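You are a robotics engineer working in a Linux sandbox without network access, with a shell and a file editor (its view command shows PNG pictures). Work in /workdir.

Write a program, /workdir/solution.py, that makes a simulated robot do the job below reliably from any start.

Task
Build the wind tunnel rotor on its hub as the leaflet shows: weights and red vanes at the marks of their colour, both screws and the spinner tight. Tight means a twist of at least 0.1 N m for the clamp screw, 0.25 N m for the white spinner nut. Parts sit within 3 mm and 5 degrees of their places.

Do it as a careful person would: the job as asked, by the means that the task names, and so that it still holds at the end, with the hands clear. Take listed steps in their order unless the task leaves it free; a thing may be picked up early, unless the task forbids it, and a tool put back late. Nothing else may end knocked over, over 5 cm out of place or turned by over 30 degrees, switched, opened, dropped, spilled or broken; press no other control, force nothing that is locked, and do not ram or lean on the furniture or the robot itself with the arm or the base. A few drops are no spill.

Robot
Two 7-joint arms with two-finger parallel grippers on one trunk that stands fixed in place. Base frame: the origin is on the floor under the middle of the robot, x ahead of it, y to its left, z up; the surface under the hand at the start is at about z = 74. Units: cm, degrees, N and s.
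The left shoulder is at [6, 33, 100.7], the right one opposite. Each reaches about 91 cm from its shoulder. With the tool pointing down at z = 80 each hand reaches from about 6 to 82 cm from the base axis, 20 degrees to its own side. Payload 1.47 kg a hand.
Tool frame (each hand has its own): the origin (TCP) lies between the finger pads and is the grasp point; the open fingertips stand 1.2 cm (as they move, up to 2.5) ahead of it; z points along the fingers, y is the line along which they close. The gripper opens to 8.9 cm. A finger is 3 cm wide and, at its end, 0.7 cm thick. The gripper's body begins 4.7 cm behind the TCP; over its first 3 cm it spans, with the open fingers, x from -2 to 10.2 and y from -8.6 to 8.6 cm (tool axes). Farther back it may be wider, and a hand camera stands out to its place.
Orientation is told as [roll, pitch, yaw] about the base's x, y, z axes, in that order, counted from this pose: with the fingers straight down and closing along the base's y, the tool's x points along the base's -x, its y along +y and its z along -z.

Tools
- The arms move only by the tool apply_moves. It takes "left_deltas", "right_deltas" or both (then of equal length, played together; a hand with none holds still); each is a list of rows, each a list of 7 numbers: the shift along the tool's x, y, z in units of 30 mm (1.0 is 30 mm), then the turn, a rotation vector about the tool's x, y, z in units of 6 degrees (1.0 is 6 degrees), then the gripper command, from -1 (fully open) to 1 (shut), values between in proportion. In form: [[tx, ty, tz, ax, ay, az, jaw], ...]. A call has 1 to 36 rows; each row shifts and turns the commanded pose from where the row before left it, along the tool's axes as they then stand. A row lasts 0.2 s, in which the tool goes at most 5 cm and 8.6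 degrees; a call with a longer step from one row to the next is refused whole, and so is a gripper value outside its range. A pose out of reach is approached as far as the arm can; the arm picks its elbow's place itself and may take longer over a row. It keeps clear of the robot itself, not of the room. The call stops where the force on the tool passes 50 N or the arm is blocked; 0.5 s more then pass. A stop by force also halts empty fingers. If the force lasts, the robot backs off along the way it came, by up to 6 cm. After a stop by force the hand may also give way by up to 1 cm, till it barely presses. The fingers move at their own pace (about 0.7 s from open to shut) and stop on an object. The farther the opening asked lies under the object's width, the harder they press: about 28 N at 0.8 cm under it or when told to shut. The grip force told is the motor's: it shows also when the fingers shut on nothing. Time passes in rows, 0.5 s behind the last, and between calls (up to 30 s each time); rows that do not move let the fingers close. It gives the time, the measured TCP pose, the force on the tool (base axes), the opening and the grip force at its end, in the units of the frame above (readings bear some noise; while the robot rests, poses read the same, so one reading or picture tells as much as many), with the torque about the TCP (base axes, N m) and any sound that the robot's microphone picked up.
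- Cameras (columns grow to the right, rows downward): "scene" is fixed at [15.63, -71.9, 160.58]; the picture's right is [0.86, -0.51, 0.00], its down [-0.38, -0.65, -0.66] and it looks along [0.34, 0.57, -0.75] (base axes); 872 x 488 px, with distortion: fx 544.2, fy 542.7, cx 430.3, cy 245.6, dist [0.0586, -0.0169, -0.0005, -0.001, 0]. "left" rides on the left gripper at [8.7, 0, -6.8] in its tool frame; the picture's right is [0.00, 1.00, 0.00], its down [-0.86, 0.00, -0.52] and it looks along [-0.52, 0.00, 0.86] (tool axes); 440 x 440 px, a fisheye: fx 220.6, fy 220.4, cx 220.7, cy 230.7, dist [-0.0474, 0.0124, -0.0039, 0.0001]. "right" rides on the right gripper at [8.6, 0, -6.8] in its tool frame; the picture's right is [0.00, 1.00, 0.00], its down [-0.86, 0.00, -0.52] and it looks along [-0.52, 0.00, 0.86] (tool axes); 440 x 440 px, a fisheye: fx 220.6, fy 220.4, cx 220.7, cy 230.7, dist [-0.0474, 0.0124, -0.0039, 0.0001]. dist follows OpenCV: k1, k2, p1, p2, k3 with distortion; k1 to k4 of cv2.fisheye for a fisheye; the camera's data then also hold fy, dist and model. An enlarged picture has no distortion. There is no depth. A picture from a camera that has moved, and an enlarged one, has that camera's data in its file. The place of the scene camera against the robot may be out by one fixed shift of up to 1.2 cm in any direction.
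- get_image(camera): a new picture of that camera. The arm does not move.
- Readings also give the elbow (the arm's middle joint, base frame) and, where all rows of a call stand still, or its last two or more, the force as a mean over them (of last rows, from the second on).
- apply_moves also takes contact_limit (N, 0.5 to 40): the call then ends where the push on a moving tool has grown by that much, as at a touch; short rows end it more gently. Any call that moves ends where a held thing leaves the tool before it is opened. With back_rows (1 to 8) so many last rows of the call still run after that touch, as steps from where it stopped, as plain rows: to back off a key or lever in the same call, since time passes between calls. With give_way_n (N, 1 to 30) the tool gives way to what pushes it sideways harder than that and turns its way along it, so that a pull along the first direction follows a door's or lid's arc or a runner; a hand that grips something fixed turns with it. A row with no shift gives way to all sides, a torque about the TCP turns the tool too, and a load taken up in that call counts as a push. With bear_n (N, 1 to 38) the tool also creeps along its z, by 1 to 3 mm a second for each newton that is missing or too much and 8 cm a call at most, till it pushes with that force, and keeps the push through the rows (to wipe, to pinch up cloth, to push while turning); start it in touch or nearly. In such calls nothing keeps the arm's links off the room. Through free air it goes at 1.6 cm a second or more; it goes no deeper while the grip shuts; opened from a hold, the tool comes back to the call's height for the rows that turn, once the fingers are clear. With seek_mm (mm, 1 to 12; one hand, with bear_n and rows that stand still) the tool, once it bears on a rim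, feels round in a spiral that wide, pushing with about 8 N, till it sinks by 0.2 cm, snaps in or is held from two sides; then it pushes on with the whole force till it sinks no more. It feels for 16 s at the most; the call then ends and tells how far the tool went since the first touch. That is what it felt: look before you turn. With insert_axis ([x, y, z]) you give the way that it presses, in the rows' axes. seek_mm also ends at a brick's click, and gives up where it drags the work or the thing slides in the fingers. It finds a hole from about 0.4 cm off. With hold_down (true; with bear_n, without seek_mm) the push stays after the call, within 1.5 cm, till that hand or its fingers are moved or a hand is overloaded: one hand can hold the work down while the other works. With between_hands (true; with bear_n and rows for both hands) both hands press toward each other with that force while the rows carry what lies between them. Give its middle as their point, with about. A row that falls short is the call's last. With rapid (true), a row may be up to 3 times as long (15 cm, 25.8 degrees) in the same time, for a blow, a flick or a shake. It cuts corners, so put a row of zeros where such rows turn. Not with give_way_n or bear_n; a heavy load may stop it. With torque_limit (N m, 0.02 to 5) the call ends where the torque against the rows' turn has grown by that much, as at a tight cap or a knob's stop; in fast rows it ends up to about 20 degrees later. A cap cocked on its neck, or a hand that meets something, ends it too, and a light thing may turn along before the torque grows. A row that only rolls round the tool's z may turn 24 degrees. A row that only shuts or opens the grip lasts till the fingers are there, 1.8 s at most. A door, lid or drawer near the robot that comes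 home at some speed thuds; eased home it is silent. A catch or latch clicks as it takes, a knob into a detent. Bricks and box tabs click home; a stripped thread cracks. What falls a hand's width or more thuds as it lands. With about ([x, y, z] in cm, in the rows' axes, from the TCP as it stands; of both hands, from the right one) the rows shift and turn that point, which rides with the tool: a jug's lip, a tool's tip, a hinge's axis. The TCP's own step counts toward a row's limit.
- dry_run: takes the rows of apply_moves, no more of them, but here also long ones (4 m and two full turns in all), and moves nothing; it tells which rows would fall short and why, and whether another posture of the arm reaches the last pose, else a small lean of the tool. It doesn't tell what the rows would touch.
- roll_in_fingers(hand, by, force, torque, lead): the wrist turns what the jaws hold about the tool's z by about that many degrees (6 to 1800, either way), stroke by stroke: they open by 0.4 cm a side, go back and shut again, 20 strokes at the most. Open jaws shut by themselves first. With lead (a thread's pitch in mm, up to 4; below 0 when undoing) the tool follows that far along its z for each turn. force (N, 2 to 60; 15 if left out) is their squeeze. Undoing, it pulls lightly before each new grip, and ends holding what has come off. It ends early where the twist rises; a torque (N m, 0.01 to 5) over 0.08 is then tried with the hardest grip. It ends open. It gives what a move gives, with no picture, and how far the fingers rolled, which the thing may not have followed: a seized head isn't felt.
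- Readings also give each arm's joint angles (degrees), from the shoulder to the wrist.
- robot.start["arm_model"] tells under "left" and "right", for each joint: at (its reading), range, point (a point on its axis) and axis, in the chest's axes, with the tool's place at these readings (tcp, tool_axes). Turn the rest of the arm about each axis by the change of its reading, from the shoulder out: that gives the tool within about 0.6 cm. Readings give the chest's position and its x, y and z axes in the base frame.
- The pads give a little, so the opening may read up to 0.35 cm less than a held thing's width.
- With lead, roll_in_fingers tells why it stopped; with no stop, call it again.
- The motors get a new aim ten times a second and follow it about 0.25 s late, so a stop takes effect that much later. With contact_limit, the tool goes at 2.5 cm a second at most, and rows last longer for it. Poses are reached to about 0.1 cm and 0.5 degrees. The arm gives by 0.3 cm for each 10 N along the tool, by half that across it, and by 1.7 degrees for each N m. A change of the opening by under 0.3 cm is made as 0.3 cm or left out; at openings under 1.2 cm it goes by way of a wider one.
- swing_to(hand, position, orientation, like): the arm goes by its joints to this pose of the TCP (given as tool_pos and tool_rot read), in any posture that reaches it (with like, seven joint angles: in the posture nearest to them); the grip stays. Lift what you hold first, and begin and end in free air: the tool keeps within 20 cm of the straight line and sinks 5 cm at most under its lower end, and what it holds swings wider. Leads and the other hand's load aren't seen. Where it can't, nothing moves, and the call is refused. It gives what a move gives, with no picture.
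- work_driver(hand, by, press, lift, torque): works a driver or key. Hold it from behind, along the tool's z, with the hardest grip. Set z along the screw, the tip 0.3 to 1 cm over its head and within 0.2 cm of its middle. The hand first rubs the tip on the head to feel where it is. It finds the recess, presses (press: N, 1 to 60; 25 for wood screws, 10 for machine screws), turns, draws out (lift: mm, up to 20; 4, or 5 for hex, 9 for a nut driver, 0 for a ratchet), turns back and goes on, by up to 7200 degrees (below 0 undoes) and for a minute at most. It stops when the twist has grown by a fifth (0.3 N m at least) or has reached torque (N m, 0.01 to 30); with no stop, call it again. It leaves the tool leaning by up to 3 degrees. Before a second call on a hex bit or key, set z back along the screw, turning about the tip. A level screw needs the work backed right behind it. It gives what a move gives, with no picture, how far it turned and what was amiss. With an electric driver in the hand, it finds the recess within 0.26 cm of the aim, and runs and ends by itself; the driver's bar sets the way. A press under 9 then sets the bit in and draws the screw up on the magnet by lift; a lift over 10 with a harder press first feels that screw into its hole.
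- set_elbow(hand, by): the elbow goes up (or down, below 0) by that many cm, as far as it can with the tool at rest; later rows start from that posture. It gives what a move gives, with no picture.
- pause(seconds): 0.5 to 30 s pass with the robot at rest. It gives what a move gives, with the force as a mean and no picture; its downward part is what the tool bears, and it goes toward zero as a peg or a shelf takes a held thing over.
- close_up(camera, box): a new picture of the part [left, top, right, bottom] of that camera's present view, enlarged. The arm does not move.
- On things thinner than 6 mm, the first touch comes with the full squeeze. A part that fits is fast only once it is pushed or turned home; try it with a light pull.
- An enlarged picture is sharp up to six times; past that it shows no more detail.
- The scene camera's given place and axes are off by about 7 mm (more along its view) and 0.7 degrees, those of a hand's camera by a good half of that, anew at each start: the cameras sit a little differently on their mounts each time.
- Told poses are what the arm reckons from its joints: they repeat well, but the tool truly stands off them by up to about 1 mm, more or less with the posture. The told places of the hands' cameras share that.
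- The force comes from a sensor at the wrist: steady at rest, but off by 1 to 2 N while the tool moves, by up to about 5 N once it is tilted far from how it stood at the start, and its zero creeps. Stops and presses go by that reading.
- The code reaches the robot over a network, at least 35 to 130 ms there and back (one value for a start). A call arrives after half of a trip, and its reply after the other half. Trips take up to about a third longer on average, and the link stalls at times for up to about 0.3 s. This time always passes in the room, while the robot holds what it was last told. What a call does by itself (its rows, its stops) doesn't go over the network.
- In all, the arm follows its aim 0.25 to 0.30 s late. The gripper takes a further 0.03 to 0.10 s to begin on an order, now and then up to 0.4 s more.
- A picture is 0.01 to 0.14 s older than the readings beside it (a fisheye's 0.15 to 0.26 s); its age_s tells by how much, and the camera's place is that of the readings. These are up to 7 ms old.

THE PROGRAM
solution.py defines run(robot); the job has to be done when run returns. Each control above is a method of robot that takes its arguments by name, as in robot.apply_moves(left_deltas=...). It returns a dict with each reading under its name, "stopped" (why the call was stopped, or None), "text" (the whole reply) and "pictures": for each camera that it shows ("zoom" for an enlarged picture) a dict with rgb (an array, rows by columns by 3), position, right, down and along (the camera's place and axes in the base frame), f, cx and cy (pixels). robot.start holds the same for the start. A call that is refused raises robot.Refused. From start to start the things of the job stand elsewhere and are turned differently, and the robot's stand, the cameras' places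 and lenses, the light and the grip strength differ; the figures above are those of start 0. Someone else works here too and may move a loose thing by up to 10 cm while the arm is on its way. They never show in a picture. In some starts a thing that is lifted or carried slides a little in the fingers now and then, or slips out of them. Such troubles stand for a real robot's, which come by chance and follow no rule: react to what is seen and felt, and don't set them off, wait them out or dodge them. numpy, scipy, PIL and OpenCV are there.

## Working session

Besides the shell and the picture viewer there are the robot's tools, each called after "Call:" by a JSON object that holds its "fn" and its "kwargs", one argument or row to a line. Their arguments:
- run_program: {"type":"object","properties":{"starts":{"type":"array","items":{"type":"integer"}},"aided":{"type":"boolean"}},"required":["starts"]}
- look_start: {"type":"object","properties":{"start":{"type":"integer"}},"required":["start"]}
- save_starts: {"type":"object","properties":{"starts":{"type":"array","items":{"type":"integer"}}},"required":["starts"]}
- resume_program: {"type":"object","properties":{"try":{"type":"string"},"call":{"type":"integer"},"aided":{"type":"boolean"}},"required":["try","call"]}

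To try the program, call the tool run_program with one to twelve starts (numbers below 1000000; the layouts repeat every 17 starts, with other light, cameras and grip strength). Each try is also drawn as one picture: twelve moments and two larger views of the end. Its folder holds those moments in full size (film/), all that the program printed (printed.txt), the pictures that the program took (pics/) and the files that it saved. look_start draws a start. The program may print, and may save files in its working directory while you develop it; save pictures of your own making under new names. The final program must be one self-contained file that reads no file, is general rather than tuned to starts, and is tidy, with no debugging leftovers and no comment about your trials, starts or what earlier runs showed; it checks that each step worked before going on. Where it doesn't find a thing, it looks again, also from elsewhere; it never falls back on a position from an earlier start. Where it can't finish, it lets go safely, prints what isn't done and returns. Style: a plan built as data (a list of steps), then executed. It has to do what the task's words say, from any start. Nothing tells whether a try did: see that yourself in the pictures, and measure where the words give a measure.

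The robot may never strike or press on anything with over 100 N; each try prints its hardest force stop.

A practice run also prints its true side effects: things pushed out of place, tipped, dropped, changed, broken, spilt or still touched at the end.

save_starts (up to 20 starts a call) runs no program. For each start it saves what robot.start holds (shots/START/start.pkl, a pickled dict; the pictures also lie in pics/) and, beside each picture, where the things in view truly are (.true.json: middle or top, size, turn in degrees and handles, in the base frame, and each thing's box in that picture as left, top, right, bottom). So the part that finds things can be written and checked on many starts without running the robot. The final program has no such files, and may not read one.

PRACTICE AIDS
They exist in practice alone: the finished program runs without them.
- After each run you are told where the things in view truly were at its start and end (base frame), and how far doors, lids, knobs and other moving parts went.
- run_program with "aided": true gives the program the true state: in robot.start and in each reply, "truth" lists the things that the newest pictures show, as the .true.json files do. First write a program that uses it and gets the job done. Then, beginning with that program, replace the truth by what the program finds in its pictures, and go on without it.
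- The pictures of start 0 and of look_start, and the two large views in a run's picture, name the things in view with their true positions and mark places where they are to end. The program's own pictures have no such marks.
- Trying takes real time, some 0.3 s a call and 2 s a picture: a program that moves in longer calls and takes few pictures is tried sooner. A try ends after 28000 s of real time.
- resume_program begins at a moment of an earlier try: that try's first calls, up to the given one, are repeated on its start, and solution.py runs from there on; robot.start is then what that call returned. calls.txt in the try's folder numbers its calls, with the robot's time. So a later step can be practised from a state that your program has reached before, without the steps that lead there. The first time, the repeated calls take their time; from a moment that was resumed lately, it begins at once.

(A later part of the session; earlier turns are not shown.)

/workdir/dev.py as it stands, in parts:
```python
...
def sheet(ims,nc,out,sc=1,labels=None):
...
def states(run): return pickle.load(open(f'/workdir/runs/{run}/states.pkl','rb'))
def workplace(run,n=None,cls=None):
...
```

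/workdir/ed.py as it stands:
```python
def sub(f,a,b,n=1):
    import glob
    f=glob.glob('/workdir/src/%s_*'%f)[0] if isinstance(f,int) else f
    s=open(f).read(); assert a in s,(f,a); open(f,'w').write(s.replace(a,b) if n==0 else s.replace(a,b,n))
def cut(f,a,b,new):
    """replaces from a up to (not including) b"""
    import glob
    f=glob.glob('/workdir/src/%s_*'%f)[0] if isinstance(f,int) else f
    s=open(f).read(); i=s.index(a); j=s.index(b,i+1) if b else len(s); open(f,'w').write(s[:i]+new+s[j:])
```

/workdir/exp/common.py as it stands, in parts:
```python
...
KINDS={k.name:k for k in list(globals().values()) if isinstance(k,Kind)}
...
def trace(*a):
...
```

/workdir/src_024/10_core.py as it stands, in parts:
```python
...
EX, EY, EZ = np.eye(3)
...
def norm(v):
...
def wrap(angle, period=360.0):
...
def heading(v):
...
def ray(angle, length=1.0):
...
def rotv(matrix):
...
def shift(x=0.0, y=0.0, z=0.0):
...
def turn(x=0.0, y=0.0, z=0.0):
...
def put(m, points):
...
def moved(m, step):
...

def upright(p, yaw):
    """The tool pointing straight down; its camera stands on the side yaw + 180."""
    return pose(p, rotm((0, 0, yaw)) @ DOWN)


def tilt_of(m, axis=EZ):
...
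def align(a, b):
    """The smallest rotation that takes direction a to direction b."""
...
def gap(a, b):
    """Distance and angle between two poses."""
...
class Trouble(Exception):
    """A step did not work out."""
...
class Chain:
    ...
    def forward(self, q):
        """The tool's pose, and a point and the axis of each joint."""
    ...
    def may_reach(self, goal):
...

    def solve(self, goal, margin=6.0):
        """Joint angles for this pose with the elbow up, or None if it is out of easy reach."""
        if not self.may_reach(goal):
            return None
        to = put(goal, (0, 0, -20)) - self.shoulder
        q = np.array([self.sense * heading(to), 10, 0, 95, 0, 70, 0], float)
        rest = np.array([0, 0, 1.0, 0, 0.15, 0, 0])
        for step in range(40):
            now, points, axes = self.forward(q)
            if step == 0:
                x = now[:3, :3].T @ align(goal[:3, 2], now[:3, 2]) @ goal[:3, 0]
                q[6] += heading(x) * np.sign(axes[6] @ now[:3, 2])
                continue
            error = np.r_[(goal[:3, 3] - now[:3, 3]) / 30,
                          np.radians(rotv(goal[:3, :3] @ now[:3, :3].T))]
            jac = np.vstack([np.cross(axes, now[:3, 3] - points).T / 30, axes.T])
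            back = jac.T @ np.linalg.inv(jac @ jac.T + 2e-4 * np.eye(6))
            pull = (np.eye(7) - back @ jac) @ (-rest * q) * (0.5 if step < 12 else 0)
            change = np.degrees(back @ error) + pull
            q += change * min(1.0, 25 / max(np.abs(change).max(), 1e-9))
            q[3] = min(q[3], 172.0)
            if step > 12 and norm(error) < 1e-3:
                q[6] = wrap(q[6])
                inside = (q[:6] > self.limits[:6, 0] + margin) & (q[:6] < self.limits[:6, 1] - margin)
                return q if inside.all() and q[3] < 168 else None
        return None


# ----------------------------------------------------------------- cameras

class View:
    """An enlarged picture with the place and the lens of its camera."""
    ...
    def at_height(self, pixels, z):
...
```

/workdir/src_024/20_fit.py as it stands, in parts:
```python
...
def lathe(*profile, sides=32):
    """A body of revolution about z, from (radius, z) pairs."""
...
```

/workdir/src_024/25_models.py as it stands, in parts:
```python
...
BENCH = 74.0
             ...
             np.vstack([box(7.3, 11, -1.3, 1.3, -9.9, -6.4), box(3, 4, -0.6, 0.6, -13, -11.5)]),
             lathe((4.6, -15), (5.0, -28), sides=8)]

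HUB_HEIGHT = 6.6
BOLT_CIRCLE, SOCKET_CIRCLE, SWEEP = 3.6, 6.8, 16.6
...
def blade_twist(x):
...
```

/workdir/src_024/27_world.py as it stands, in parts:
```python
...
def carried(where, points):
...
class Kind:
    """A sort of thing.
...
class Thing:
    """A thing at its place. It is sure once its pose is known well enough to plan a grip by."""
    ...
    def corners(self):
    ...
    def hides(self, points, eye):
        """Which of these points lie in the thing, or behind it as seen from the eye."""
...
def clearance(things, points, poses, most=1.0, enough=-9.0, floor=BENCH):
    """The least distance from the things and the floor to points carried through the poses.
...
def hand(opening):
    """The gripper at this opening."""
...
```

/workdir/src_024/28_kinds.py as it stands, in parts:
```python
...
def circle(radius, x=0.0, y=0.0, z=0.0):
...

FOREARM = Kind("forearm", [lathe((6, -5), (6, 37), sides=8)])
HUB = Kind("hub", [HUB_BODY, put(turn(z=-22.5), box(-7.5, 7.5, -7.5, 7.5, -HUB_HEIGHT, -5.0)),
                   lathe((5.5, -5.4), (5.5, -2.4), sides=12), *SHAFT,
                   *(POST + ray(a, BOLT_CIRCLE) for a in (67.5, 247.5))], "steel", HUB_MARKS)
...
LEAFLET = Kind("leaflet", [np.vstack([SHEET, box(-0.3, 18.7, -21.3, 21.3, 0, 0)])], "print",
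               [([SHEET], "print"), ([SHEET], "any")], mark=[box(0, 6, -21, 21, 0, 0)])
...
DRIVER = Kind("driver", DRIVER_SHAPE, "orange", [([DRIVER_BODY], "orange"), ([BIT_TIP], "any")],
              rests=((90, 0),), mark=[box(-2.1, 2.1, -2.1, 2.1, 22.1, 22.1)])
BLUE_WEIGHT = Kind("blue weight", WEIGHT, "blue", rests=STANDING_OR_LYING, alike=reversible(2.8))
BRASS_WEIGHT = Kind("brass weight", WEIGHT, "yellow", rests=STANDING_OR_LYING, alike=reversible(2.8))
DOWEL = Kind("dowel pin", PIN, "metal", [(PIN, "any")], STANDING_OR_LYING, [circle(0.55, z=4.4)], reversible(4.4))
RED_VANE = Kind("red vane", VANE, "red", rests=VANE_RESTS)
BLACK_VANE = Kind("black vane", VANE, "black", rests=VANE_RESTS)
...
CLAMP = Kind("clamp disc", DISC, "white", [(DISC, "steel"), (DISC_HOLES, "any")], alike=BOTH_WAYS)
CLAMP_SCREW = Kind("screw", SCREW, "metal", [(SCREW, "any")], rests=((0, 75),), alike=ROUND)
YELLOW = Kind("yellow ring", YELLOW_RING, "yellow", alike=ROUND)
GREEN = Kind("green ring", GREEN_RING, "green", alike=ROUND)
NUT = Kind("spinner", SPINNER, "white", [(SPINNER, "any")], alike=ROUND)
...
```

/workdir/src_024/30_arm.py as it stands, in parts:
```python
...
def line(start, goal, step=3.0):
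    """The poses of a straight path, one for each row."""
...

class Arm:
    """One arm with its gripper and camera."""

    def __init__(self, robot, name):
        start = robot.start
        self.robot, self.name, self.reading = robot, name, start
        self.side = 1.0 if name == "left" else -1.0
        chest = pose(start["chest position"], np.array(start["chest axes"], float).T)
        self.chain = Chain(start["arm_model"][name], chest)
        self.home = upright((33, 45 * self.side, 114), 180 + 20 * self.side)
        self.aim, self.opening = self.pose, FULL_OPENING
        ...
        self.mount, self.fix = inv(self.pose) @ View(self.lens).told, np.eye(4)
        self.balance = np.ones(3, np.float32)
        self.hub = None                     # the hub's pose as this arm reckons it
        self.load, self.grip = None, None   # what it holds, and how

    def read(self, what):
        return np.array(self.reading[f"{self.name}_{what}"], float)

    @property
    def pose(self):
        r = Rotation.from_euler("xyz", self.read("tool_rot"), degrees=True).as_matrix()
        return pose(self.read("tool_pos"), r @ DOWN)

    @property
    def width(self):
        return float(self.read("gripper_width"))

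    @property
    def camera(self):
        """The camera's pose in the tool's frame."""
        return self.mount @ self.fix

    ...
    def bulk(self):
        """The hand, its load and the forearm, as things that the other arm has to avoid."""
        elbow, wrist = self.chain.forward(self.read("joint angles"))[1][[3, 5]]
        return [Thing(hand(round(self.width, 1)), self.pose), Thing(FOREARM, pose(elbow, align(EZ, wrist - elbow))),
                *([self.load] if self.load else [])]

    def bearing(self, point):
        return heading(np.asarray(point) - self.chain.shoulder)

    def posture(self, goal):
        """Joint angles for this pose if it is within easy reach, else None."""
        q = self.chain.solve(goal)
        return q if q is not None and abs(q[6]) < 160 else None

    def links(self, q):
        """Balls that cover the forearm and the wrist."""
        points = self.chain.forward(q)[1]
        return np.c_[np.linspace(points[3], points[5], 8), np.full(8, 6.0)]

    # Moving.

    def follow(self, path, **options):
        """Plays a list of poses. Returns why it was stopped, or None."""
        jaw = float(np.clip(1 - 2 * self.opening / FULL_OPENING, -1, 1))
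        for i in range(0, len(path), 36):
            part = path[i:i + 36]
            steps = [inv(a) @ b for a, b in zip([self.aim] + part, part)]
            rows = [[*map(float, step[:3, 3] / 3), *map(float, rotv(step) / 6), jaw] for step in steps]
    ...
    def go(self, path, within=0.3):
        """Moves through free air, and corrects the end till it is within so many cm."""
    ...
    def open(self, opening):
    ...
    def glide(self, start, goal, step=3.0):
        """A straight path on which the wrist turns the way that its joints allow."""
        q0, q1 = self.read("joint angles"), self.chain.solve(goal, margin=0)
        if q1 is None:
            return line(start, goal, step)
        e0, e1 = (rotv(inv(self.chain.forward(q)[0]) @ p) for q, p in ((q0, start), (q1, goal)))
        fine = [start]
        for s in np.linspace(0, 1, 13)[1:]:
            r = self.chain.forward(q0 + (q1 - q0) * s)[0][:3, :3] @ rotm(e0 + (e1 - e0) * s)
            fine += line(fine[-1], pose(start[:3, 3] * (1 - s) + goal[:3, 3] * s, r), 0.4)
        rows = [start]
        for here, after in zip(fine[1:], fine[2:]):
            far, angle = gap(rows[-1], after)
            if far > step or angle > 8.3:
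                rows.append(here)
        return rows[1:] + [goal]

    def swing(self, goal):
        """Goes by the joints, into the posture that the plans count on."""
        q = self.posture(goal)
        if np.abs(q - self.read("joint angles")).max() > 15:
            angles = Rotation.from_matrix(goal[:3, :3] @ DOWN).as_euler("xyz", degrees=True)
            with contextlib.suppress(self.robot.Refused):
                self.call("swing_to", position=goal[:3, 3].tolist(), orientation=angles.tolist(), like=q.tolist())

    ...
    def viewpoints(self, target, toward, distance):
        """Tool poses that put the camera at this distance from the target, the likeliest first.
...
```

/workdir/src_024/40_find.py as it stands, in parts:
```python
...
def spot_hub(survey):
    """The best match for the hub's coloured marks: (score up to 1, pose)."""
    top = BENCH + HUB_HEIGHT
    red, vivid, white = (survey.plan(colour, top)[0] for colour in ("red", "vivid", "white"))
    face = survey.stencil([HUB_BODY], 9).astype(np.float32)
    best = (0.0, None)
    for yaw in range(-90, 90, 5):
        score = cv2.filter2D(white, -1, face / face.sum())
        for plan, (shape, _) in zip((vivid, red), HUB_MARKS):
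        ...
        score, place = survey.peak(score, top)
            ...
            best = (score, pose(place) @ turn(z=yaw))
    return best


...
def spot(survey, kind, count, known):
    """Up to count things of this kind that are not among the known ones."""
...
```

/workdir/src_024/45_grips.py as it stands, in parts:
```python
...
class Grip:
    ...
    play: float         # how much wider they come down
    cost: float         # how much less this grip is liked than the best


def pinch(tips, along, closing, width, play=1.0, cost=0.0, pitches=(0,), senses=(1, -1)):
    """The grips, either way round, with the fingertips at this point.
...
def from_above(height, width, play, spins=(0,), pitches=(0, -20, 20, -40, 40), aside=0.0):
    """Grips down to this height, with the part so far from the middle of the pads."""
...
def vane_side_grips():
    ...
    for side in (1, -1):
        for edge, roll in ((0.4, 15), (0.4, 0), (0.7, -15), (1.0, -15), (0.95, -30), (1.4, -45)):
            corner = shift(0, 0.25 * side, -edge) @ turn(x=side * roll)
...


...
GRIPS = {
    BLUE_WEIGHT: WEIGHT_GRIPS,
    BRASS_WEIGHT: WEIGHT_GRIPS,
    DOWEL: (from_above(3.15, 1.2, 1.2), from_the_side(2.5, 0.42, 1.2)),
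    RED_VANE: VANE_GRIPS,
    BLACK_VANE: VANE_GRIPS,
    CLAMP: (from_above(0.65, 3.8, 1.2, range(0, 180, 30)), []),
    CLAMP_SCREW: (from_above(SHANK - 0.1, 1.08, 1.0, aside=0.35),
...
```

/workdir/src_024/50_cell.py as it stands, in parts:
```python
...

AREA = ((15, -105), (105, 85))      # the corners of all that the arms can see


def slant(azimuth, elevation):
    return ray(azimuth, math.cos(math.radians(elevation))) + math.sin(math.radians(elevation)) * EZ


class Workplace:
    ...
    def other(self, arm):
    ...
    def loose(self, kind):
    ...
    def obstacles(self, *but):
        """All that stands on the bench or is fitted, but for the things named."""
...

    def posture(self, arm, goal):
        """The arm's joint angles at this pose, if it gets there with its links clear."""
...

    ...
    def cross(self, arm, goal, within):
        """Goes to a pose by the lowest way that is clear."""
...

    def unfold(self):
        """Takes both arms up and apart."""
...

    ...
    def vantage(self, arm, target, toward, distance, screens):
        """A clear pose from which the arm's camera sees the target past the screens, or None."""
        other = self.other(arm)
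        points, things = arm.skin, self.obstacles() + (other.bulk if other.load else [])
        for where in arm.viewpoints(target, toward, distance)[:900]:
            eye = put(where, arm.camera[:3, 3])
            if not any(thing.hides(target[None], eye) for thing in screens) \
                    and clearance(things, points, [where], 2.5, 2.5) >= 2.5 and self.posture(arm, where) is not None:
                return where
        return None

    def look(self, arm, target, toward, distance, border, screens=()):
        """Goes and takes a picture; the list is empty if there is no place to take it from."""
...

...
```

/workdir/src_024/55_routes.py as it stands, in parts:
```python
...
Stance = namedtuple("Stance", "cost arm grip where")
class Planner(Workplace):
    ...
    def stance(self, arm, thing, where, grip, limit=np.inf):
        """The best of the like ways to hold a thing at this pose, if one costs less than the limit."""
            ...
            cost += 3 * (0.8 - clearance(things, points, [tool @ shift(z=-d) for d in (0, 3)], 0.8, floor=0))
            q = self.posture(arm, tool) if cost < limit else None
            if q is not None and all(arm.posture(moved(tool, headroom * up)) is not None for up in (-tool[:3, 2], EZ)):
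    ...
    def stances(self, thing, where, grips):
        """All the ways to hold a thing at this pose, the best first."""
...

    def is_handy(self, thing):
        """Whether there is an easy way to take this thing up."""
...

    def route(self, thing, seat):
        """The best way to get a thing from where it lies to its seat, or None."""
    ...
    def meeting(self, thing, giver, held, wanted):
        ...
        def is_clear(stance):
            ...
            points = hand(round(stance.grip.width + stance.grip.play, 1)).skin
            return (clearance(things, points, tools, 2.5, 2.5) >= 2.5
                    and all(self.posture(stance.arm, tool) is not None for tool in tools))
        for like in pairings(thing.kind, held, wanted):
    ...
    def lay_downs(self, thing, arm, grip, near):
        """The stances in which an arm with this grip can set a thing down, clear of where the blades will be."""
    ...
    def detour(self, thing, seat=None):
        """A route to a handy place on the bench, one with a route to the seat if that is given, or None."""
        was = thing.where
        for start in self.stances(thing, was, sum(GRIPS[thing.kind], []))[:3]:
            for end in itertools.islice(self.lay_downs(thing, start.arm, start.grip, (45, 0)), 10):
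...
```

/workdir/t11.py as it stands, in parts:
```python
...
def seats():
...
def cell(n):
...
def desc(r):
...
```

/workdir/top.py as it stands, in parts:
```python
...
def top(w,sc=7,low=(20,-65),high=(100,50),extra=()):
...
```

View /workdir/v/a.png

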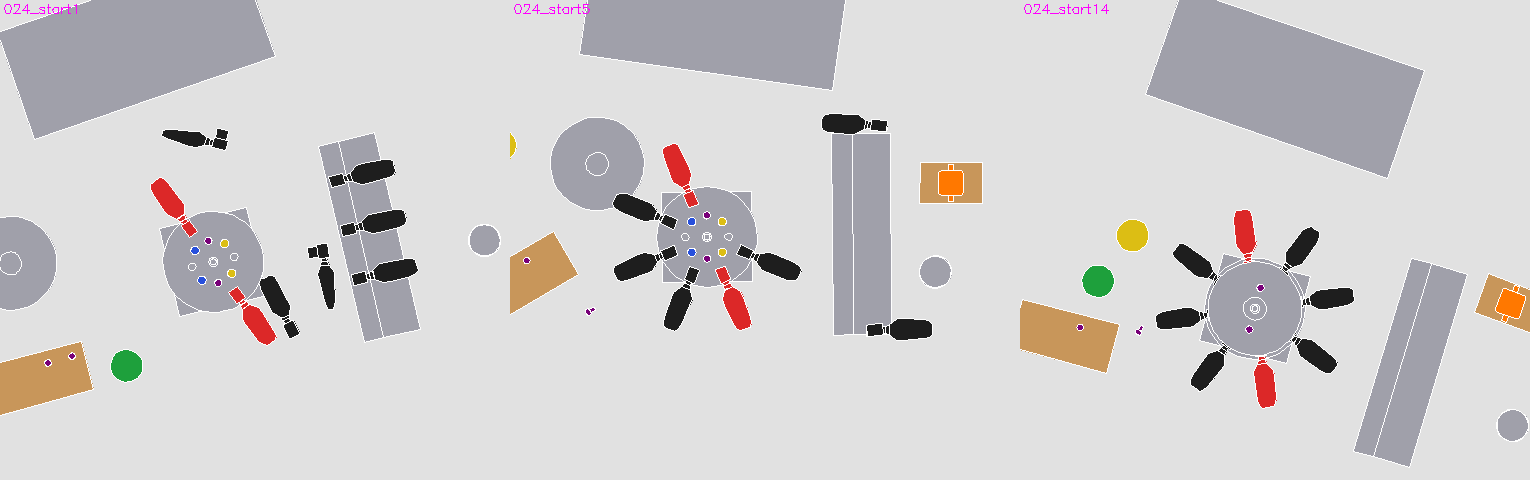

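```bash
cd /workdir && cat t11.py && python3 - <<'E'
from ed import *
cut(10,"    def solve(self, goal","\n\n# ----------------------------------------------------------------- cameras",'''    def toward(self, q, goal, wish=np.zeros(7)):
        """Joint angles that bring the tool nearer to the goal, and how far it was from there.

        They differ from q by as little as can be, but for that part of the wish that leaves the tool at rest.
        """
        now, points, axes = self.forward(q)
        error = np.r_[(goal[:3, 3] - now[:3, 3]) / 30, np.radians(rotv(goal[:3, :3] @ now[:3, :3].T))]
        jac = np.vstack([np.cross(axes, now[:3, 3] - points).T / 30, axes.T])
        change = wish + jac.T @ np.linalg.solve(jac @ jac.T + 2e-4 * np.eye(6), np.degrees(error) - jac @ wish)
        q = q + change * min(1.0, 25 / max(np.abs(change).max(), 1e-9))
        q[3] = min(q[3], 172.0)
        return q, norm(error)

    def track(self, q, path):
        """The joint angles at each pose of a path on which the arm sets out with these."""
        for where in path:
            q, _ = self.toward(self.toward(q, where)[0], where)
            yield q

    def solve(self, goal, margin=6.0):
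        """Joint angles for this pose with the elbow up, or None if it is out of easy reach."""
        if not self.may_reach(goal):
            return None
        q = np.array([self.sense * heading(put(goal, (0, 0, -20)) - self.shoulder), 10, 0, 95, 0, 70, 0], float)
        now, _, axes = self.forward(q)
        q[6] = heading(now[:3, :3].T @ align(goal[:3, 2], now[:3, 2]) @ goal[:3, 0]) * np.sign(axes[6] @ now[:3, 2])
        for step in range(39):
            q, error = self.toward(q, goal, q * (0, 0, -0.5, 0, -0.075, 0, 0) * (step < 11))
            if step > 11 and error < 1e-3:
                q[6] = wrap(q[6])
                inside = (q[:6] > self.limits[:6, 0] + margin) & (q[:6] < self.limits[:6, 1] - margin)
                return q if inside.all() and q[3] < 168 else None
        return None

    def forearm(self, q):
        """The forearm's pose: its origin is in the wrist, z points to the elbow, and the wrist bends about y."""
        _, points, axes = self.forward(q)
        back = -self.sense * axes[4]
        return pose(points[5], np.column_stack([np.cross(axes[5], back), axes[5], back]))
''')
sub(28,'FOREARM = Kind("forearm", [lathe((6, -5), (6, 37), sides=8)])','FOREARM = Kind("forearm", FOREARM_SHAPE)')
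sub(25,'''             lathe((4.6, -15), (5.0, -28), sides=8)]
''','''             lathe((4.6, -15), (5.0, -29), sides=8)]
FOREARM_SHAPE = [np.vstack([put(turn(x=90), lathe((4.5, -8.2), (4.5, 8.2), sides=12)), lathe((5.3, 17), sides=12)]),
                 lathe((5.3, 17), (8, 38), sides=12)]
''')
cut(30,"        elbow, wrist = self.chain.forward","    def bearing",'''        return [Thing(hand(round(self.width, 1)), self.pose), Thing(FOREARM, self.chain.forearm(self.joints)),
                *([self.load] if self.load else [])]

''')
cut(30,"    def links(self, q):","    # Moving.",'''    def droop(self):
        """How far the elbow has strayed below the place that the plans count on."""
        q = self.chain.solve(self.aim)
        return 0.0 if q is None else (self.chain.forward(q)[1] - self.chain.forward(self.joints)[1])[3, 2]

''')
sub(30,'''    @property
    def camera(self):''','''    @property
    def joints(self):
        return self.read("joint angles")

    @property
    def camera(self):''')
sub(30,'q0, q1 = self.read("joint angles"),','q0, q1 = self.joints,')
sub(30,'np.abs(q - self.read("joint angles"))','np.abs(q - self.joints)')
E
cat > t24.py <<'E'
import re
exec(open('/workdir/dev.py').read())
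print(len(FOREARM.skin))
for d in sorted(glob.glob('runs/024*')):
    run=d[5:]; S=states(run); w=workplace(run,min(k for k in S if k!='start')); res=[]; near=[]
    for l in list(open(f'runs/{run}/log.txt'))[:1300]:
        m=re.match(r'   #(\d+) (\w+) (\w) (\d+) .* q\[(.*?)\] (.*)',l)
        if not m or int(m.group(4))<4: continue
        arm=w.arms[m.group(3)=='r']; q=np.array(eval(m.group(5)),float); c=arm.chain; s=c.solve(c.forward(q)[0])
        if s is not None: res.append((c.forward(s)[1]-c.forward(q)[1])[3,2])
        r=clearance([t for t in w.things if t.kind in(DRIVER,LEAFLET,HUB)],FOREARM.skin,[c.forearm(q)],5)
        if r<4: near.append((int(m.group(1)),round(r,1),'leant' in l))
    print(run,np.percentile(res,[5,50,80,90,97,100]).round(1),near)
E
python3 t24.py
```

```text
exec(open('dev.py').read())
def seats():
    S={BLUE_WEIGHT:[pose(p-1.6*EZ) for p in HUB_RINGS[:2]],BRASS_WEIGHT:[pose(p-1.6*EZ) for p in HUB_RINGS[2:]],DOWEL:[pose(ray(a,3.6)-1.6*EZ) for a in (-22.5,157.5)],
    RED_VANE:[turn(z=a)@shift(x=6.8) for a in (0,180)],BLACK_VANE:[turn(z=a)@shift(x=6.8) for a in (45,90,135,225,270,315)],CLAMP:[turn(z=67.5)@shift(z=1.4)],
    CLAMP_SCREW:[pose(ray(a,3.6)+1.22*EZ) for a in (67.5,247.5)],DRIVER:[pose(ray(67.5,3.6)+2.75*EZ)],YELLOW:[shift(z=3.5)],GREEN:[shift(z=5.3)],NUT:[shift(z=6.6)]}
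    return S
def cell(n):
    w=Planner(Fake(n)); w.things=world_of(n); w.things[0].fitted=True
    for a in w.arms: w.hub=a.hub=w.things[0].where
    import os
    D={1:(85,-52,25),8:(48,-73,80),12:(47,-76,88),6:(60,-53,15),13:(70,-47,45)}
    for t in w.things:
        if n in D and t.kind in (DRIVER,STAND_KIND): t.where=pose((*D[n][:2],74))@turn(z=D[n][2])@(IN_STAND if t.kind is DRIVER else np.eye(4))
    f=f'data/b{n}.pkl'
    if not os.path.exists(f):
        S=Survey(survey_of(n),*AREA).find_bench(); pickle.dump((S.low,S.bare,S.bench),open(f,'wb'))
    w.survey=Survey.__new__(Survey); w.survey.low,w.survey.bare,w.survey.bench=pickle.load(open(f,'rb'))
    return w
def desc(r):
    s=r[0][0]; t=tilt_of(s.where@s.grip.tool,-EZ)
    return s.arm.name[0].upper()+'>'*(len(r)-1)+('%.0f'%(s.cost+r[-1][1].cost))+('t%.0f'%t if t>3 else '')+('w%.1f'%s.grip.width+str(r[0][1].where[:3,3].round().astype(int).tolist()).replace(' ','') if len(r)>1 else '')
if __name__=='__main__':
  for n in map(int,sys.argv[1:]):
    w=cell(n); out=[]; T=time.time()
    for k,ss in seats().items():
        out.append(k.name[:3]+k.name.split()[-1][0]+':')
        for seat in ss:
            ts=sorted(w.loose(k),key=lambda t:norm(t.middle-w.things[0].middle))
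            if not ts: out.append('none'); continue
            t=ts[0]; t0=time.time(); r=w.route(t,w.hub@seat)
            if r: out.append(desc(r))
            else:
                r=w.detour(t,w.hub@seat); out.append('DET'+str(t.middle[:2].round())+desc(r)+str(r[0][1].where[:2,3].round()) if r else 'FAIL'+str(t.middle.round()))
            if time.time()-t0>6: out[-1]+='(%ds)'%(time.time()-t0)
            if k is not DRIVER: t.where=w.things[0].where@seat; t.fitted=True
    print(n,'%ds'%(time.time()-T),' '.join(out),flush=True)
1663
024_start1 [ 0.   0.4  1.5  4.1  6.2 11.8] []
024_start11 [ 0.   0.2  1.5  3.   8.1 24.3] []
024_start13 [ 0.   0.1  1.2  3.4  8.  12.6] [(496, 0.8, False), (498, -1.1, True), (501, -0.5, False)]
024_start14 [ 0.   0.3  1.3  3.7  7.7 21.5] []
024_start15 [ 0.   0.3  1.3  2.2  5.9 11.3] []
024_start16 [ 0.   0.4  2.6  4.9  6.  11.3] []
024_start2 [0.  0.2 1.3 2.5 5.5 9.5] []
024_start3 [ 0.   0.   0.8  1.9  4.1 11.3] []
024_start5 [ 0.   0.2  2.7  7.5  9.9 11.2] []
024_start6 [ 0.   0.2  1.   2.4  5.3 12.2] [(640, 3.6, False)]
024_start7 [ 0.   0.3  2.2  4.1  6.9 12.7] [(586, -0.7, True), (592, 3.9, False)]
024_start8 [ 0.   0.1  0.9  2.4  6.2 19.3] [(504, -0.9, False), (508, -0.9, False), (511, 0.8, False)]
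```

```bash
cd /workdir && python3 - <<'E'
from ed import *
cut(50,"    def posture(self, arm, goal):","    def unfold(self):",'''    def elbow_room(self, arm, goals, most=1.0):
        """How far the arm's forearm keeps from all things at these poses; below 0 if one is out of reach."""
        postures = []
        for goal in goals:
            postures.append(arm.posture(goal))
            if postures[-1] is None:
                return -1.0
        return clearance(self.obstacles(), FOREARM.skin, map(arm.chain.forearm, postures), most)

    # Travel.

    def forearm_spare(self, arm, path):
        """By how much the forearm keeps clear on this path; below 0 if it comes too near to something."""
        things = self.obstacles() + self.other(arm).bulk
        poses = [arm.chain.forearm(q) for q in arm.chain.track(arm.joints, [arm.aim, *path])]
        return clearance(things, FOREARM.skin, poses) - clearance(things, FOREARM.skin, poses[:1], 0.8) + 0.3

    def ways(self, arm, goal):
        """Ways to a pose, the lowest first, each with the room that the hand has to spare on it."""
        points, things = arm.skin, self.obstacles() + self.other(arm).bulk
        at_ends = 0.8 * clearance(things, points, [arm.aim, goal], 2.5) - 0.05
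        far, angle = gap(arm.aim, goal)
        step = 1.6 if arm.load else 3.0

        def spare(path, need=min(at_ends, 0.1)):
            return clearance(things, points, path, need, need - 2) - need

        def drawn_back(where):
            """Back along the fingers, till there is nothing overhead."""
            backs = (where @ shift(z=-back) for back in (0, 3, 6, 9, 12))
            return next((b for b in backs if spare([moved(b, up * EZ) for up in range(1, 12)]) >= 0), where)

        def raised(where, height):
            where = at_height(where, max(height, where[2, 3]))
            for _ in range(8 if where[2, 3] == height else 0):
                if norm(put(where, (0, 0, -25)) - arm.chain.shoulder) < 60 or arm.chain.solve(where) is not None:
                    break
                where = moved(where, ray(arm.bearing(where[:3, 3]), -2))
            return where

        def has_room(where):
            way = min(norm((where - end)[:2, 3]) + gap(where, end)[1] / 6 for end in (out, back))
            return spare([where], min(2.0, at_ends + 0.2 * way)) >= 0

        def lowered(across):
            """The same crossing, high only where it has to be."""
            levels = [next((z for z in np.arange(LOWEST_WAY, where[2, 3]) if has_room(at_height(where, z))), where[2, 3])
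                      for where in across]
            levels = ndimage.maximum_filter([out[2, 3], *levels[1:-1], back[2, 3]], 3)
            levels = np.minimum(np.maximum.accumulate(levels), np.maximum.accumulate(levels[::-1])[::-1])
            rows = np.arange(len(levels))
            return [at_height(where, max(levels - 1.4 * abs(rows - row))) for row, where in enumerate(across)]

        direct = arm.glide(arm.aim, goal, step)
        yield Way(spare([arm.aim, *direct], at_ends if far < 9 and angle < 20 else 2.0), direct)
        out, back = drawn_back(arm.aim), drawn_back(goal)
        for height in (LOWEST_WAY, 86, 89, 92, 96, 100, 105, 110, 116, 122):
            across = [raised(out, height), *arm.glide(raised(out, height), raised(back, height), step)]
            room = spare(across, 2.0)
            low = lowered(across) if arm.load and room >= 0 else []
            for middle in ([low] if low and all(map(has_room, low)) else []) + [across]:
                rise, sink = through([arm.aim, out, middle[0]], step), through([middle[-1], back, goal], step)
                yield Way(min(room, spare(rise + sink)), rise + middle + middle[-1:] + sink)

    def best_way(self, arm, goal):
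        """The first way to a pose that is clear, or else the one that comes nearest to it."""
        best = Way(-np.inf, [])
        for spare, path in self.ways(arm, goal):
            if spare > best.spare:
                best = max(best, Way(min(spare, self.forearm_spare(arm, path)), path), key=lambda way: way.spare)
            if best.spare >= 0:
                break
        return best

    def cross(self, arm, way, within):
        trace("no clear way", way.spare) if way.spare < 0 else None
        if way.spare < -1:
            raise Trouble(f"there is no clear way for the {arm.name} arm")
        arm.go(way.path, within)

    def travel(self, arm, goal, within=0.3):
        """Goes to a pose, with the other arm out of the way unless it holds something."""
        if not self.other(arm).load:
            self.park(self.other(arm))
        way = self.best_way(arm, goal)
        if way.spare < -0.3 or not arm.load and arm.droop() > 8:
            self.park(arm)
            way = self.best_way(arm, goal)
        self.cross(arm, way, within)

    def park(self, arm):
        if gap(arm.aim, arm.home)[0] > 2:
            self.cross(arm, self.best_way(arm, arm.home), 1.0)
            if not arm.load:
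                arm.swing(arm.home)

''')
sub(50,'''that the arms can see

''','''that the arms can see
LOWEST_WAY = BENCH + 9              # the tool crosses the bench no lower than this

Way = namedtuple("Way", "spare path")

''')
cut(50,"        other = self.other(arm)\n        points, things = arm.skin, self.obstacles() + (other","    def look(",'''        other = self.other(arm)
        points, things = arm.skin, self.obstacles() + (other.bulk if other.load else [])
        clear = (where for where in arm.viewpoints(target, toward, distance)[:900]
                 if not any(thing.hides(target[None], put(where, arm.camera[:3, 3])) for thing in screens)
                 and clearance(things, points, [where], 2.5, 2.5) >= 2.5 and self.elbow_room(arm, [where], 3) >= 3)
        return next((where for where in itertools.islice(clear, 12)
                     if not other.load or self.best_way(arm, where).spare >= 0), None)

''')
sub(10,'''def upright(p, yaw):''','''def at_height(m, z):
    return pose((m[0, 3], m[1, 3], z), m[:3, :3])


def upright(p, yaw):''')
sub(30,'''

class Arm:''','''

def through(corners, step):
    """The poses of a path that goes straight from corner to corner."""
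    return [where for a, b in zip(corners, corners[1:]) if gap(a, b)[0] > 1e-6 for where in line(a, b, step)]


class Arm:''')
sub(30,'''            fine += line(fine[-1], pose(start[:3, 3] * (1 - s) + goal[:3, 3] * s, r), 0.4)''','''            fine += line(fine[-1], pose(start[:3, 3] * (1 - s) + goal[:3, 3] * s, r), 0.4)''')
cut(55,"            q = self.posture(arm, tool) if cost","        return best\n",'''            poses = [tool] + [moved(tool, headroom * up) for up in (-tool[:3, 2], EZ)]
            room = self.elbow_room(arm, poses, 5) if cost < limit else -1
            if room > 0.5:
                q = arm.posture(tool)
                cost += (max(abs(q[6]) - 130, 0) / 30 + max(abs(q[3] - 90) - 60, 0) / 20
                         + (5 - room) * (0.3 if abs(q[5]) > 20 else 1.0))
                if cost < limit:
                    best, limit = Stance(cost, arm, grip, same), cost
''')
sub(55,'''            return (clearance(things, points, tools, 2.5, 2.5) >= 2.5
                    and all(self.posture(stance.arm, tool) is not None for tool in tools))''','''            return clearance(things, points, tools, 2.5, 2.5) >= 2.5 and self.elbow_room(stance.arm, tools, 3) >= 3''')
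E
grep -n "self.posture\|\.links(" src/*.py *.py exp/*.py
```

```text
src/30_arm.py:196:        q = self.posture(goal)
an.py:23:                L=np.vstack([arm.links(q),np.c_[np.linspace(P[1],P[3],5),np.full(5,6.)]])
solution.py:938:        q = self.posture(goal)
solution.py:1291:        return q if q is not None and clearance(self.obstacles(), arm.links(q), [np.eye(4)]) > 0.5 else None
solution.py:1348:                    and clearance(things, points, [where], 2.5, 2.5) >= 2.5 and self.posture(arm, where) is not None:
solution.py:1520:            q = self.posture(arm, tool) if cost < limit else None
solution.py:1575:                    and all(self.posture(stance.arm, tool) is not None for tool in tools))
t13.py:6:    if q is not None: print(i,g.width,g.cost,s and s.cost,clearance(w.obstacles(),w.arms[1].links(q),[np.eye(4)],9),[len(pairings(t.kind,g,f)) for f in GRIPS[t.kind][0]])
t20.py:7:        print(q,d.distance(arm.links(q),30),'| planned',None if q2 is None else (q2.round(),d.distance(arm.links(q2),30)))
```

```bash
cd /workdir && python3 - <<'E'
from ed import *
sub(45,'''    cost: float         # how much less this grip is liked than the best
''','''    cost: float         # how much less this grip is liked than the best
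    loose: bool = False     # whether the part may turn as the fingers close
''')
open('src/45_grips.py','a').write('''

def loosely(frame, depth, width, play, spins=(0,)):
    """Loose grips at all slants. They come along the frame's x to this depth, and close along its y or spun from it."""
    return [replace(grip, loose=True) for spin in spins for grip in pinch(
        put(frame, depth * EX), frame[:3, 0], (frame @ turn(x=spin))[:3, 1], width, play, 1.5, (0, *STEEP, 25, -25))]


def vane_spare_grips():
    """Grips on a lying vane that are flatter or more upright than its faces."""
    grips = []
    for side in (1, -1):
        lying = turn(z=90 * side) @ turn(x=90)
        grips += loosely(shift(-0.1, 0, -0.2) @ turn(x=-15 * side) @ lying, 0.5, 3.2, 1.2)
        for x, roll in itertools.product((4.6, 7.6), (-45, -22, 22, 45)):
            frame = shift(x, 0, 0.7) @ turn(x=blade_twist(x)) @ shift(y=-0.8 * side) @ turn(x=roll) @ lying
            grips += loosely(frame, 0.8, 0.5, 1.0 + abs(roll) / 30)
    return grips


# Further grips, good enough to move a part out of a tight spot.
STEEP = (-50, 50, -68, 68)
SPARE_GRIPS = {
    **{kind: from_above(0.9, width, 1.2, pitches=STEEP) + loosely(shift(z=length / 2), 0.45, width, 1.0)
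       + loosely(shift(z=length / 2), 0.45, length, 1.0, (90,))
       for kind, width, length in ((BLUE_WEIGHT, 1.4, 2.8), (BRASS_WEIGHT, 1.4, 2.8), (DOWEL, 1.2, 4.4))},
    **dict.fromkeys((RED_VANE, BLACK_VANE), vane_spare_grips()),
    **dict.fromkeys((YELLOW, GREEN, NUT), from_above(0.15, 5.35, 1.0, pitches=(0, -30, 30, *STEEP))),
    CLAMP: from_above(0.5, 3.8, 1.2, range(0, 180, 30), STEEP),
    CLAMP_SCREW: loosely(shift(z=1.0) @ turn(y=15), 0.5, 1.3, 1.2, (0, 45, 90, 135)),
    DRIVER: [],
}
''')
cut(55,"    def is_handy(self, thing):","    def route(",'''    def is_handy(self, thing, beside):
        """Whether there is an easy way to take this thing up with another thing beside it."""
        self.things.append(beside)
        fitted = [t for t in self.obstacles(thing) if t.fitted] + [beside]
        handy = clearance(fitted, thing.kind.skin, [moved(thing.where, d * EZ) for d in range(3, 12)]) > 0.5 and any(
            self.stance(arm, thing, thing.where, grip, 3.5)
            for grip in sum(GRIPS[thing.kind], []) if grip.cost <= 1 for arm in self.arms)
        self.things.remove(beside)
        return handy

''')
cut(55,"        was = thing.where\n        for start in","        return None\n\n\n@functools",'''        was, grips = thing.where, sum(GRIPS[thing.kind], SPARE_GRIPS[thing.kind])
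        for start in self.stances(thing, was, grips)[:4]:
            for end in itertools.islice(self.lay_downs(thing, start.arm, start.grip, (45, 0)), 24):
                thing.where = end.where
                onward = self.is_handy(thing, Thing(ROTOR, self.hub)) and (seat is None or self.route(thing, seat))
                thing.where = was
                if onward:
                    return [(start, end)]
''')
sub(28,'SHEET = ','ROTOR = Kind("rotor", [lathe((SWEEP, -0.6), (SWEEP, 2.0))])\nSHEET = ')
E
cat > t25.py <<'E'
# coverage of random placements: t25.py kindname n [seed]
exec(open('t11.py').read().split("if __name")[0]); exec(open('top.py').read().split("if __name")[0].split('\n',2)[2])
def stage(n,kind,rng):
    w=cell(n)
    for k,ss in seats().items():
        if k is DRIVER: continue
        stop=rng.integers(len(ss)) if k is kind else 9
        for i,seat in enumerate(ss):
            ts=sorted(w.loose(k),key=lambda t:norm(t.middle-w.things[0].middle))
            if not ts: w.things.append(Thing(k,np.eye(4))); ts=w.things[-1:]
            if i==stop: return w,ts[0],w.hub@seat
            ts[0].where=w.hub@seat; ts[0].fitted=True
def scatter(w,t,rng):
    k=t.kind
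    while True:
        rest=k.rests[rng.choice(len(k.rests),p=[.7,.1,.1,.1] if len(k.rests)==4 else None)]
        others=w.obstacles(t); o=others[rng.integers(len(others))]; 
        p=o.middle+ray(rng.uniform(0,360),rng.uniform(0,o.kind.radius+k.radius+3))
        if not(28<p[0]<85 and -75<p[1]<55): continue
        where=shift(p[0],p[1])@turn(z=rng.uniform(0,360))@rest
        if clearance(others,k.skin,[where],floor=0)>0.25 and clearance([Thing(k,where)],np.vstack([carried(x.where,x.kind.skin) for x in others if x.kind.radius<4]),[np.eye(4)],floor=0)>.25: t.where=where; return
if __name__=='__main__':
  ims=[];labs=[]
  for name in sys.argv[1].split(','):
    kind=KINDS[name.replace('_',' ')]; C=Counter(); T=time.time()
    for i in range(int(sys.argv[2])):
        rng=np.random.default_rng(i); w,t,seat=stage(i%17,kind,rng); scatter(w,t,rng); t0=time.time()
        r='route' if w.route(t,seat) else 'detour' if w.detour(t,seat) else 'nolay' if w.stances(t,t.where,sum(GRIPS[kind],SPARE_GRIPS[kind])) else 'nogrip'
        C[r]+=1
        if r[:2]=='no':
            m=t.middle; im=top(w,6,m[:2]-20,m[:2]+20); cv2.circle(im,(120,120),int(6*kind.radius)+4,(0,200,0),1); ims.append(im); labs.append(f'{name[:7]} {i} {r} t{tilt_of(t.where):.0f} {m[0]:.0f},{m[1]:.0f}')
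    print(name,dict(C),'%.0fs'%(time.time()-T),flush=True)
  if ims: sheet(ims[:24],6,'v/%s.png'%(sys.argv[3] if len(sys.argv)>3 else 'a'),1,labs)
E
(python3 t25.py screw,blue_weight,dowel_pin,green_ring 40 a &  python3 t25.py black_vane,spinner 40 b; wait)
```

```text
black_vane {'route': 30, 'nogrip': 8, 'detour': 2} 25s
spinner {'route': 13, 'nogrip': 18, 'detour': 9} 43s
screw {'nogrip': 25, 'detour': 13, 'route': 2} 73s
blue_weight {'route': 30, 'detour': 5, 'nogrip': 5} 51s
dowel_pin {'route': 30, 'detour': 6, 'nogrip': 4} 40s
green_ring {'route': 23, 'nogrip': 14, 'detour': 3} 34s
```

View /workdir/v/a.png

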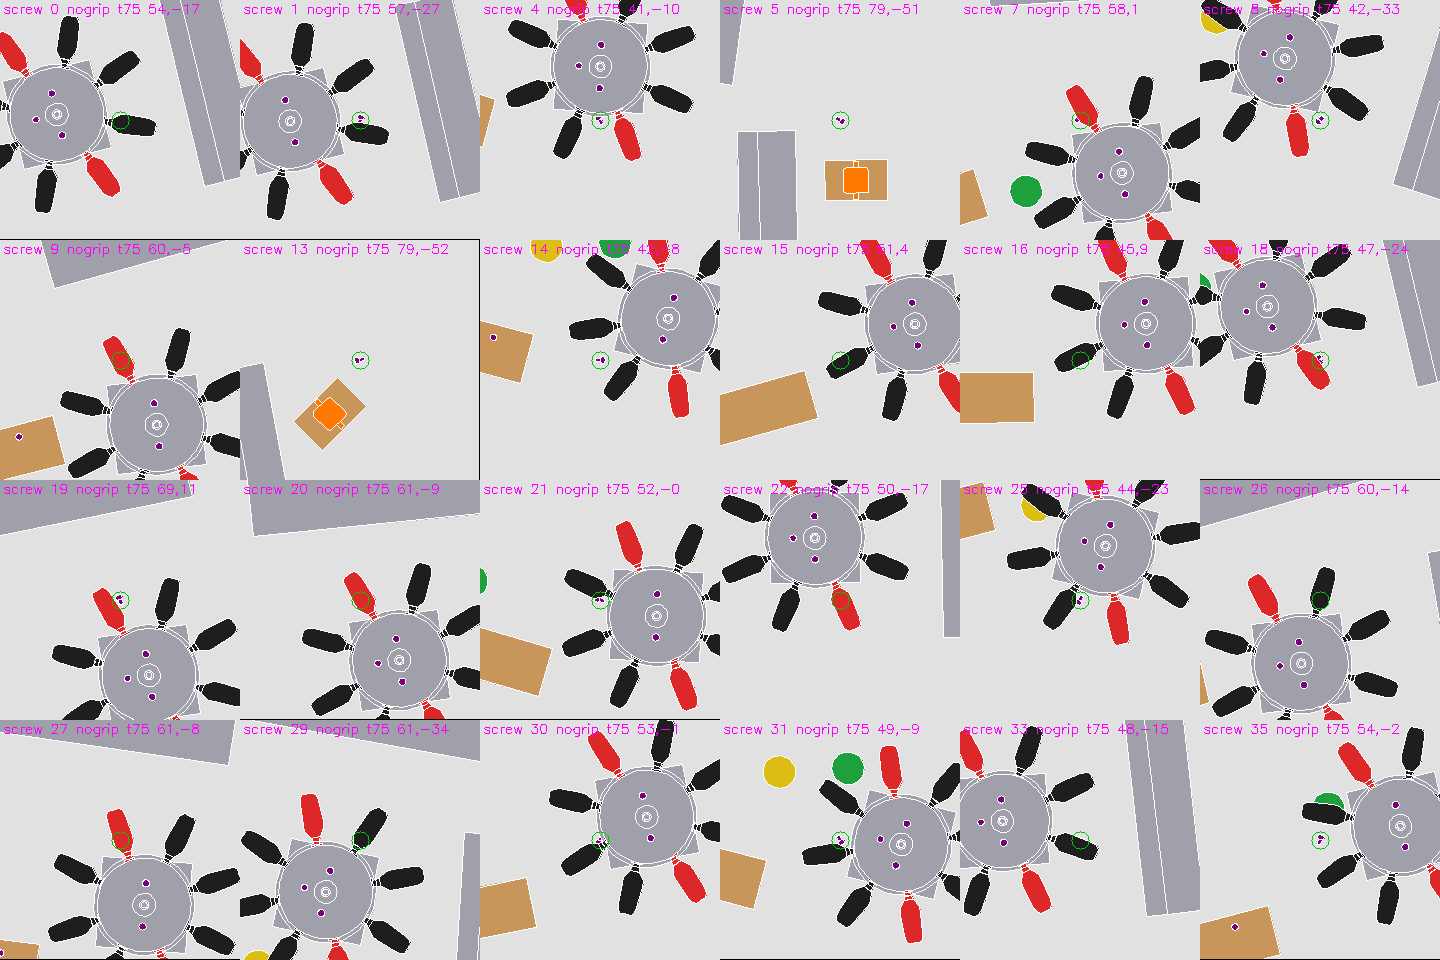

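View /workdir/v/b.png

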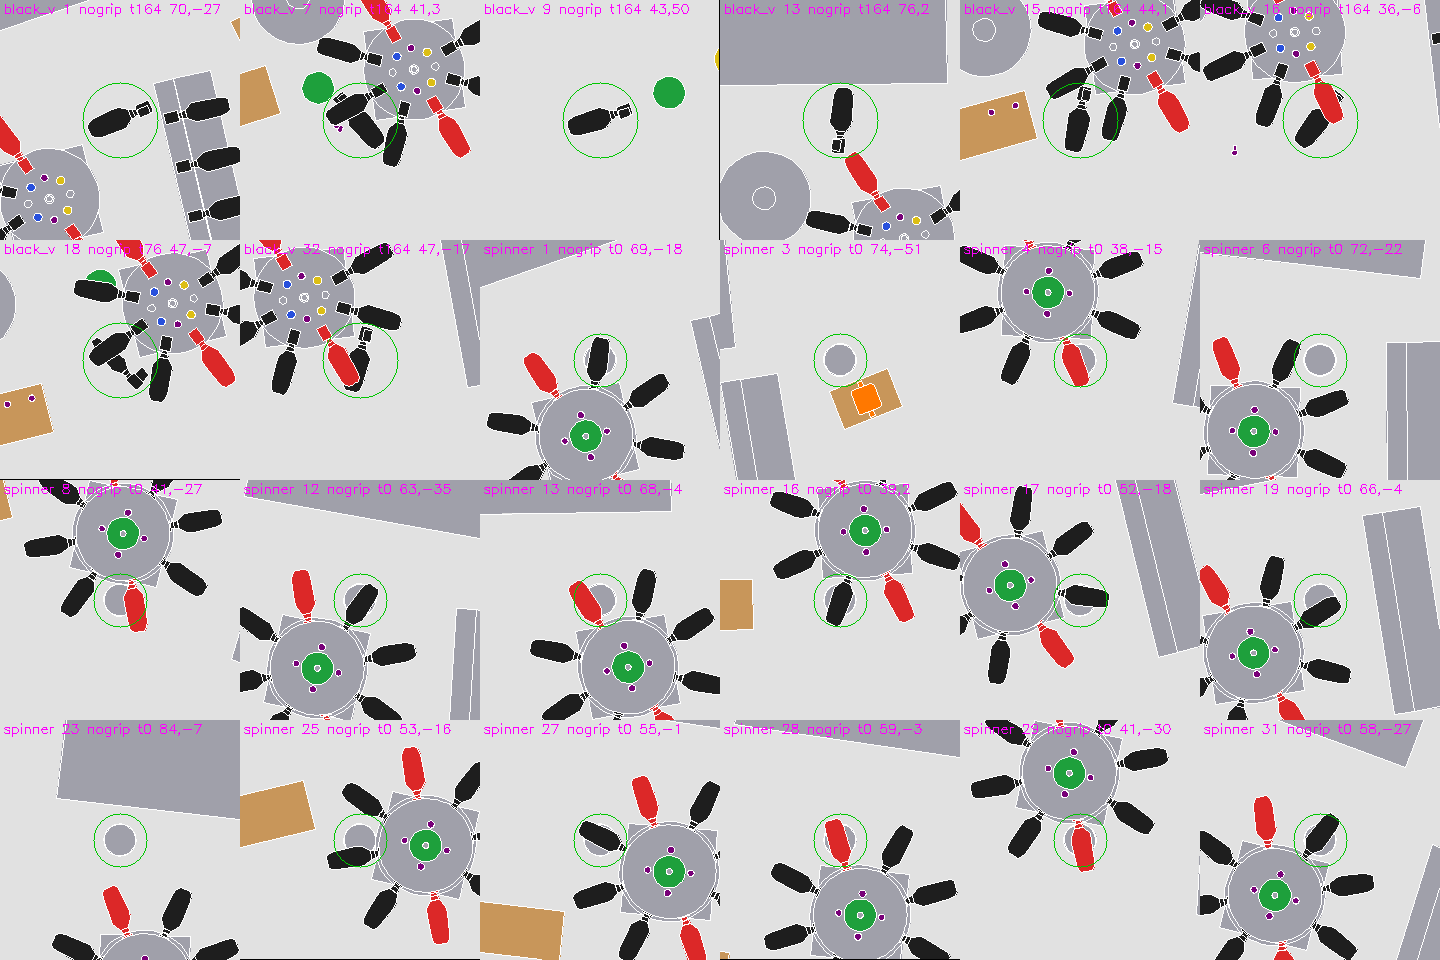

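```bash
cd /workdir && python3 - <<'E'
from ed import *
sub(45,"STEEP = (-50, 50, -68, 68)","STEEP = (-50, 50, -64, 64)")
sub(45,"for edge, roll in ((0.4, 15),","for edge, roll in ((0.4, 55), (0.4, 35), (0.4, 15),")
sub(45,"(0, 45, 90, 135)),","range(0, 180, 30)),")
sub(45,'''or more upright than its faces."""
    grips = []''','''or more upright than its faces, and on one that lies on its back."""
    grips = loosely(turn(y=-90), 0.9, 1.8, 1.0)''')
E
(python3 t25.py screw,green_ring 40 a &  python3 t25.py black_vane,blue_weight,dowel_pin 40 b; wait)
cat > t26.py <<'E'
exec(open('t11.py').read().split("if __name")[0])
for run in ('024_start1','024_start5','024_start14'):
    w=workplace(run)
    for t in w.things:
        if t.kind in (BLACK_VANE,CLAMP_SCREW) and not t.fitted and tilt_of(t.where)>10:
            t0=time.time(); r=w.detour(t); print(run,t.kind.name,t.middle,r and (desc(r),r[0][0].grip.width,r[0][0].grip.play,r[0][1].where[:2,3]),round(time.time()-t0,1))
E
python3 t26.py
```

```text
black_vane {'route': 34, 'nogrip': 4, 'detour': 2} 38s
blue_weight {'route': 30, 'detour': 5, 'nogrip': 5} 58s
screw {'nogrip': 24, 'detour': 14, 'route': 2} 106s
dowel_pin {'route': 30, 'detour': 6, 'nogrip': 4} 45s
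green_ring {'route': 23, 'nogrip': 11, 'detour': 6} 38s
024_start1 black vane [ 53.827 -33.695  75.186] ('R2t3', 1.8, 1.0, array([29.928, 26.992])) 1.8
024_start1 black vane [ 77.499 -12.577  75.186] ('R4t3', 3.2, 1.2, array([28.701, 30.045])) 0.8
024_start5 black vane [ 44.933 -44.82   74.884] ('R2t18', 1.8, 0.9, array([ 53.166, -61.01 ])) 0.5
024_start5 screw [48.224  6.568 74.46 ] ('R1', 0.58, 1.0, array([44.471,  0.529])) 2.2
024_start5 black vane [ 79.283 -37.485  74.852] None 0.2
024_start14 screw [44.988 -0.01  74.46 ] ('R6', 1.3, 1.2, array([49.   ,  0.251])) 2.0
```

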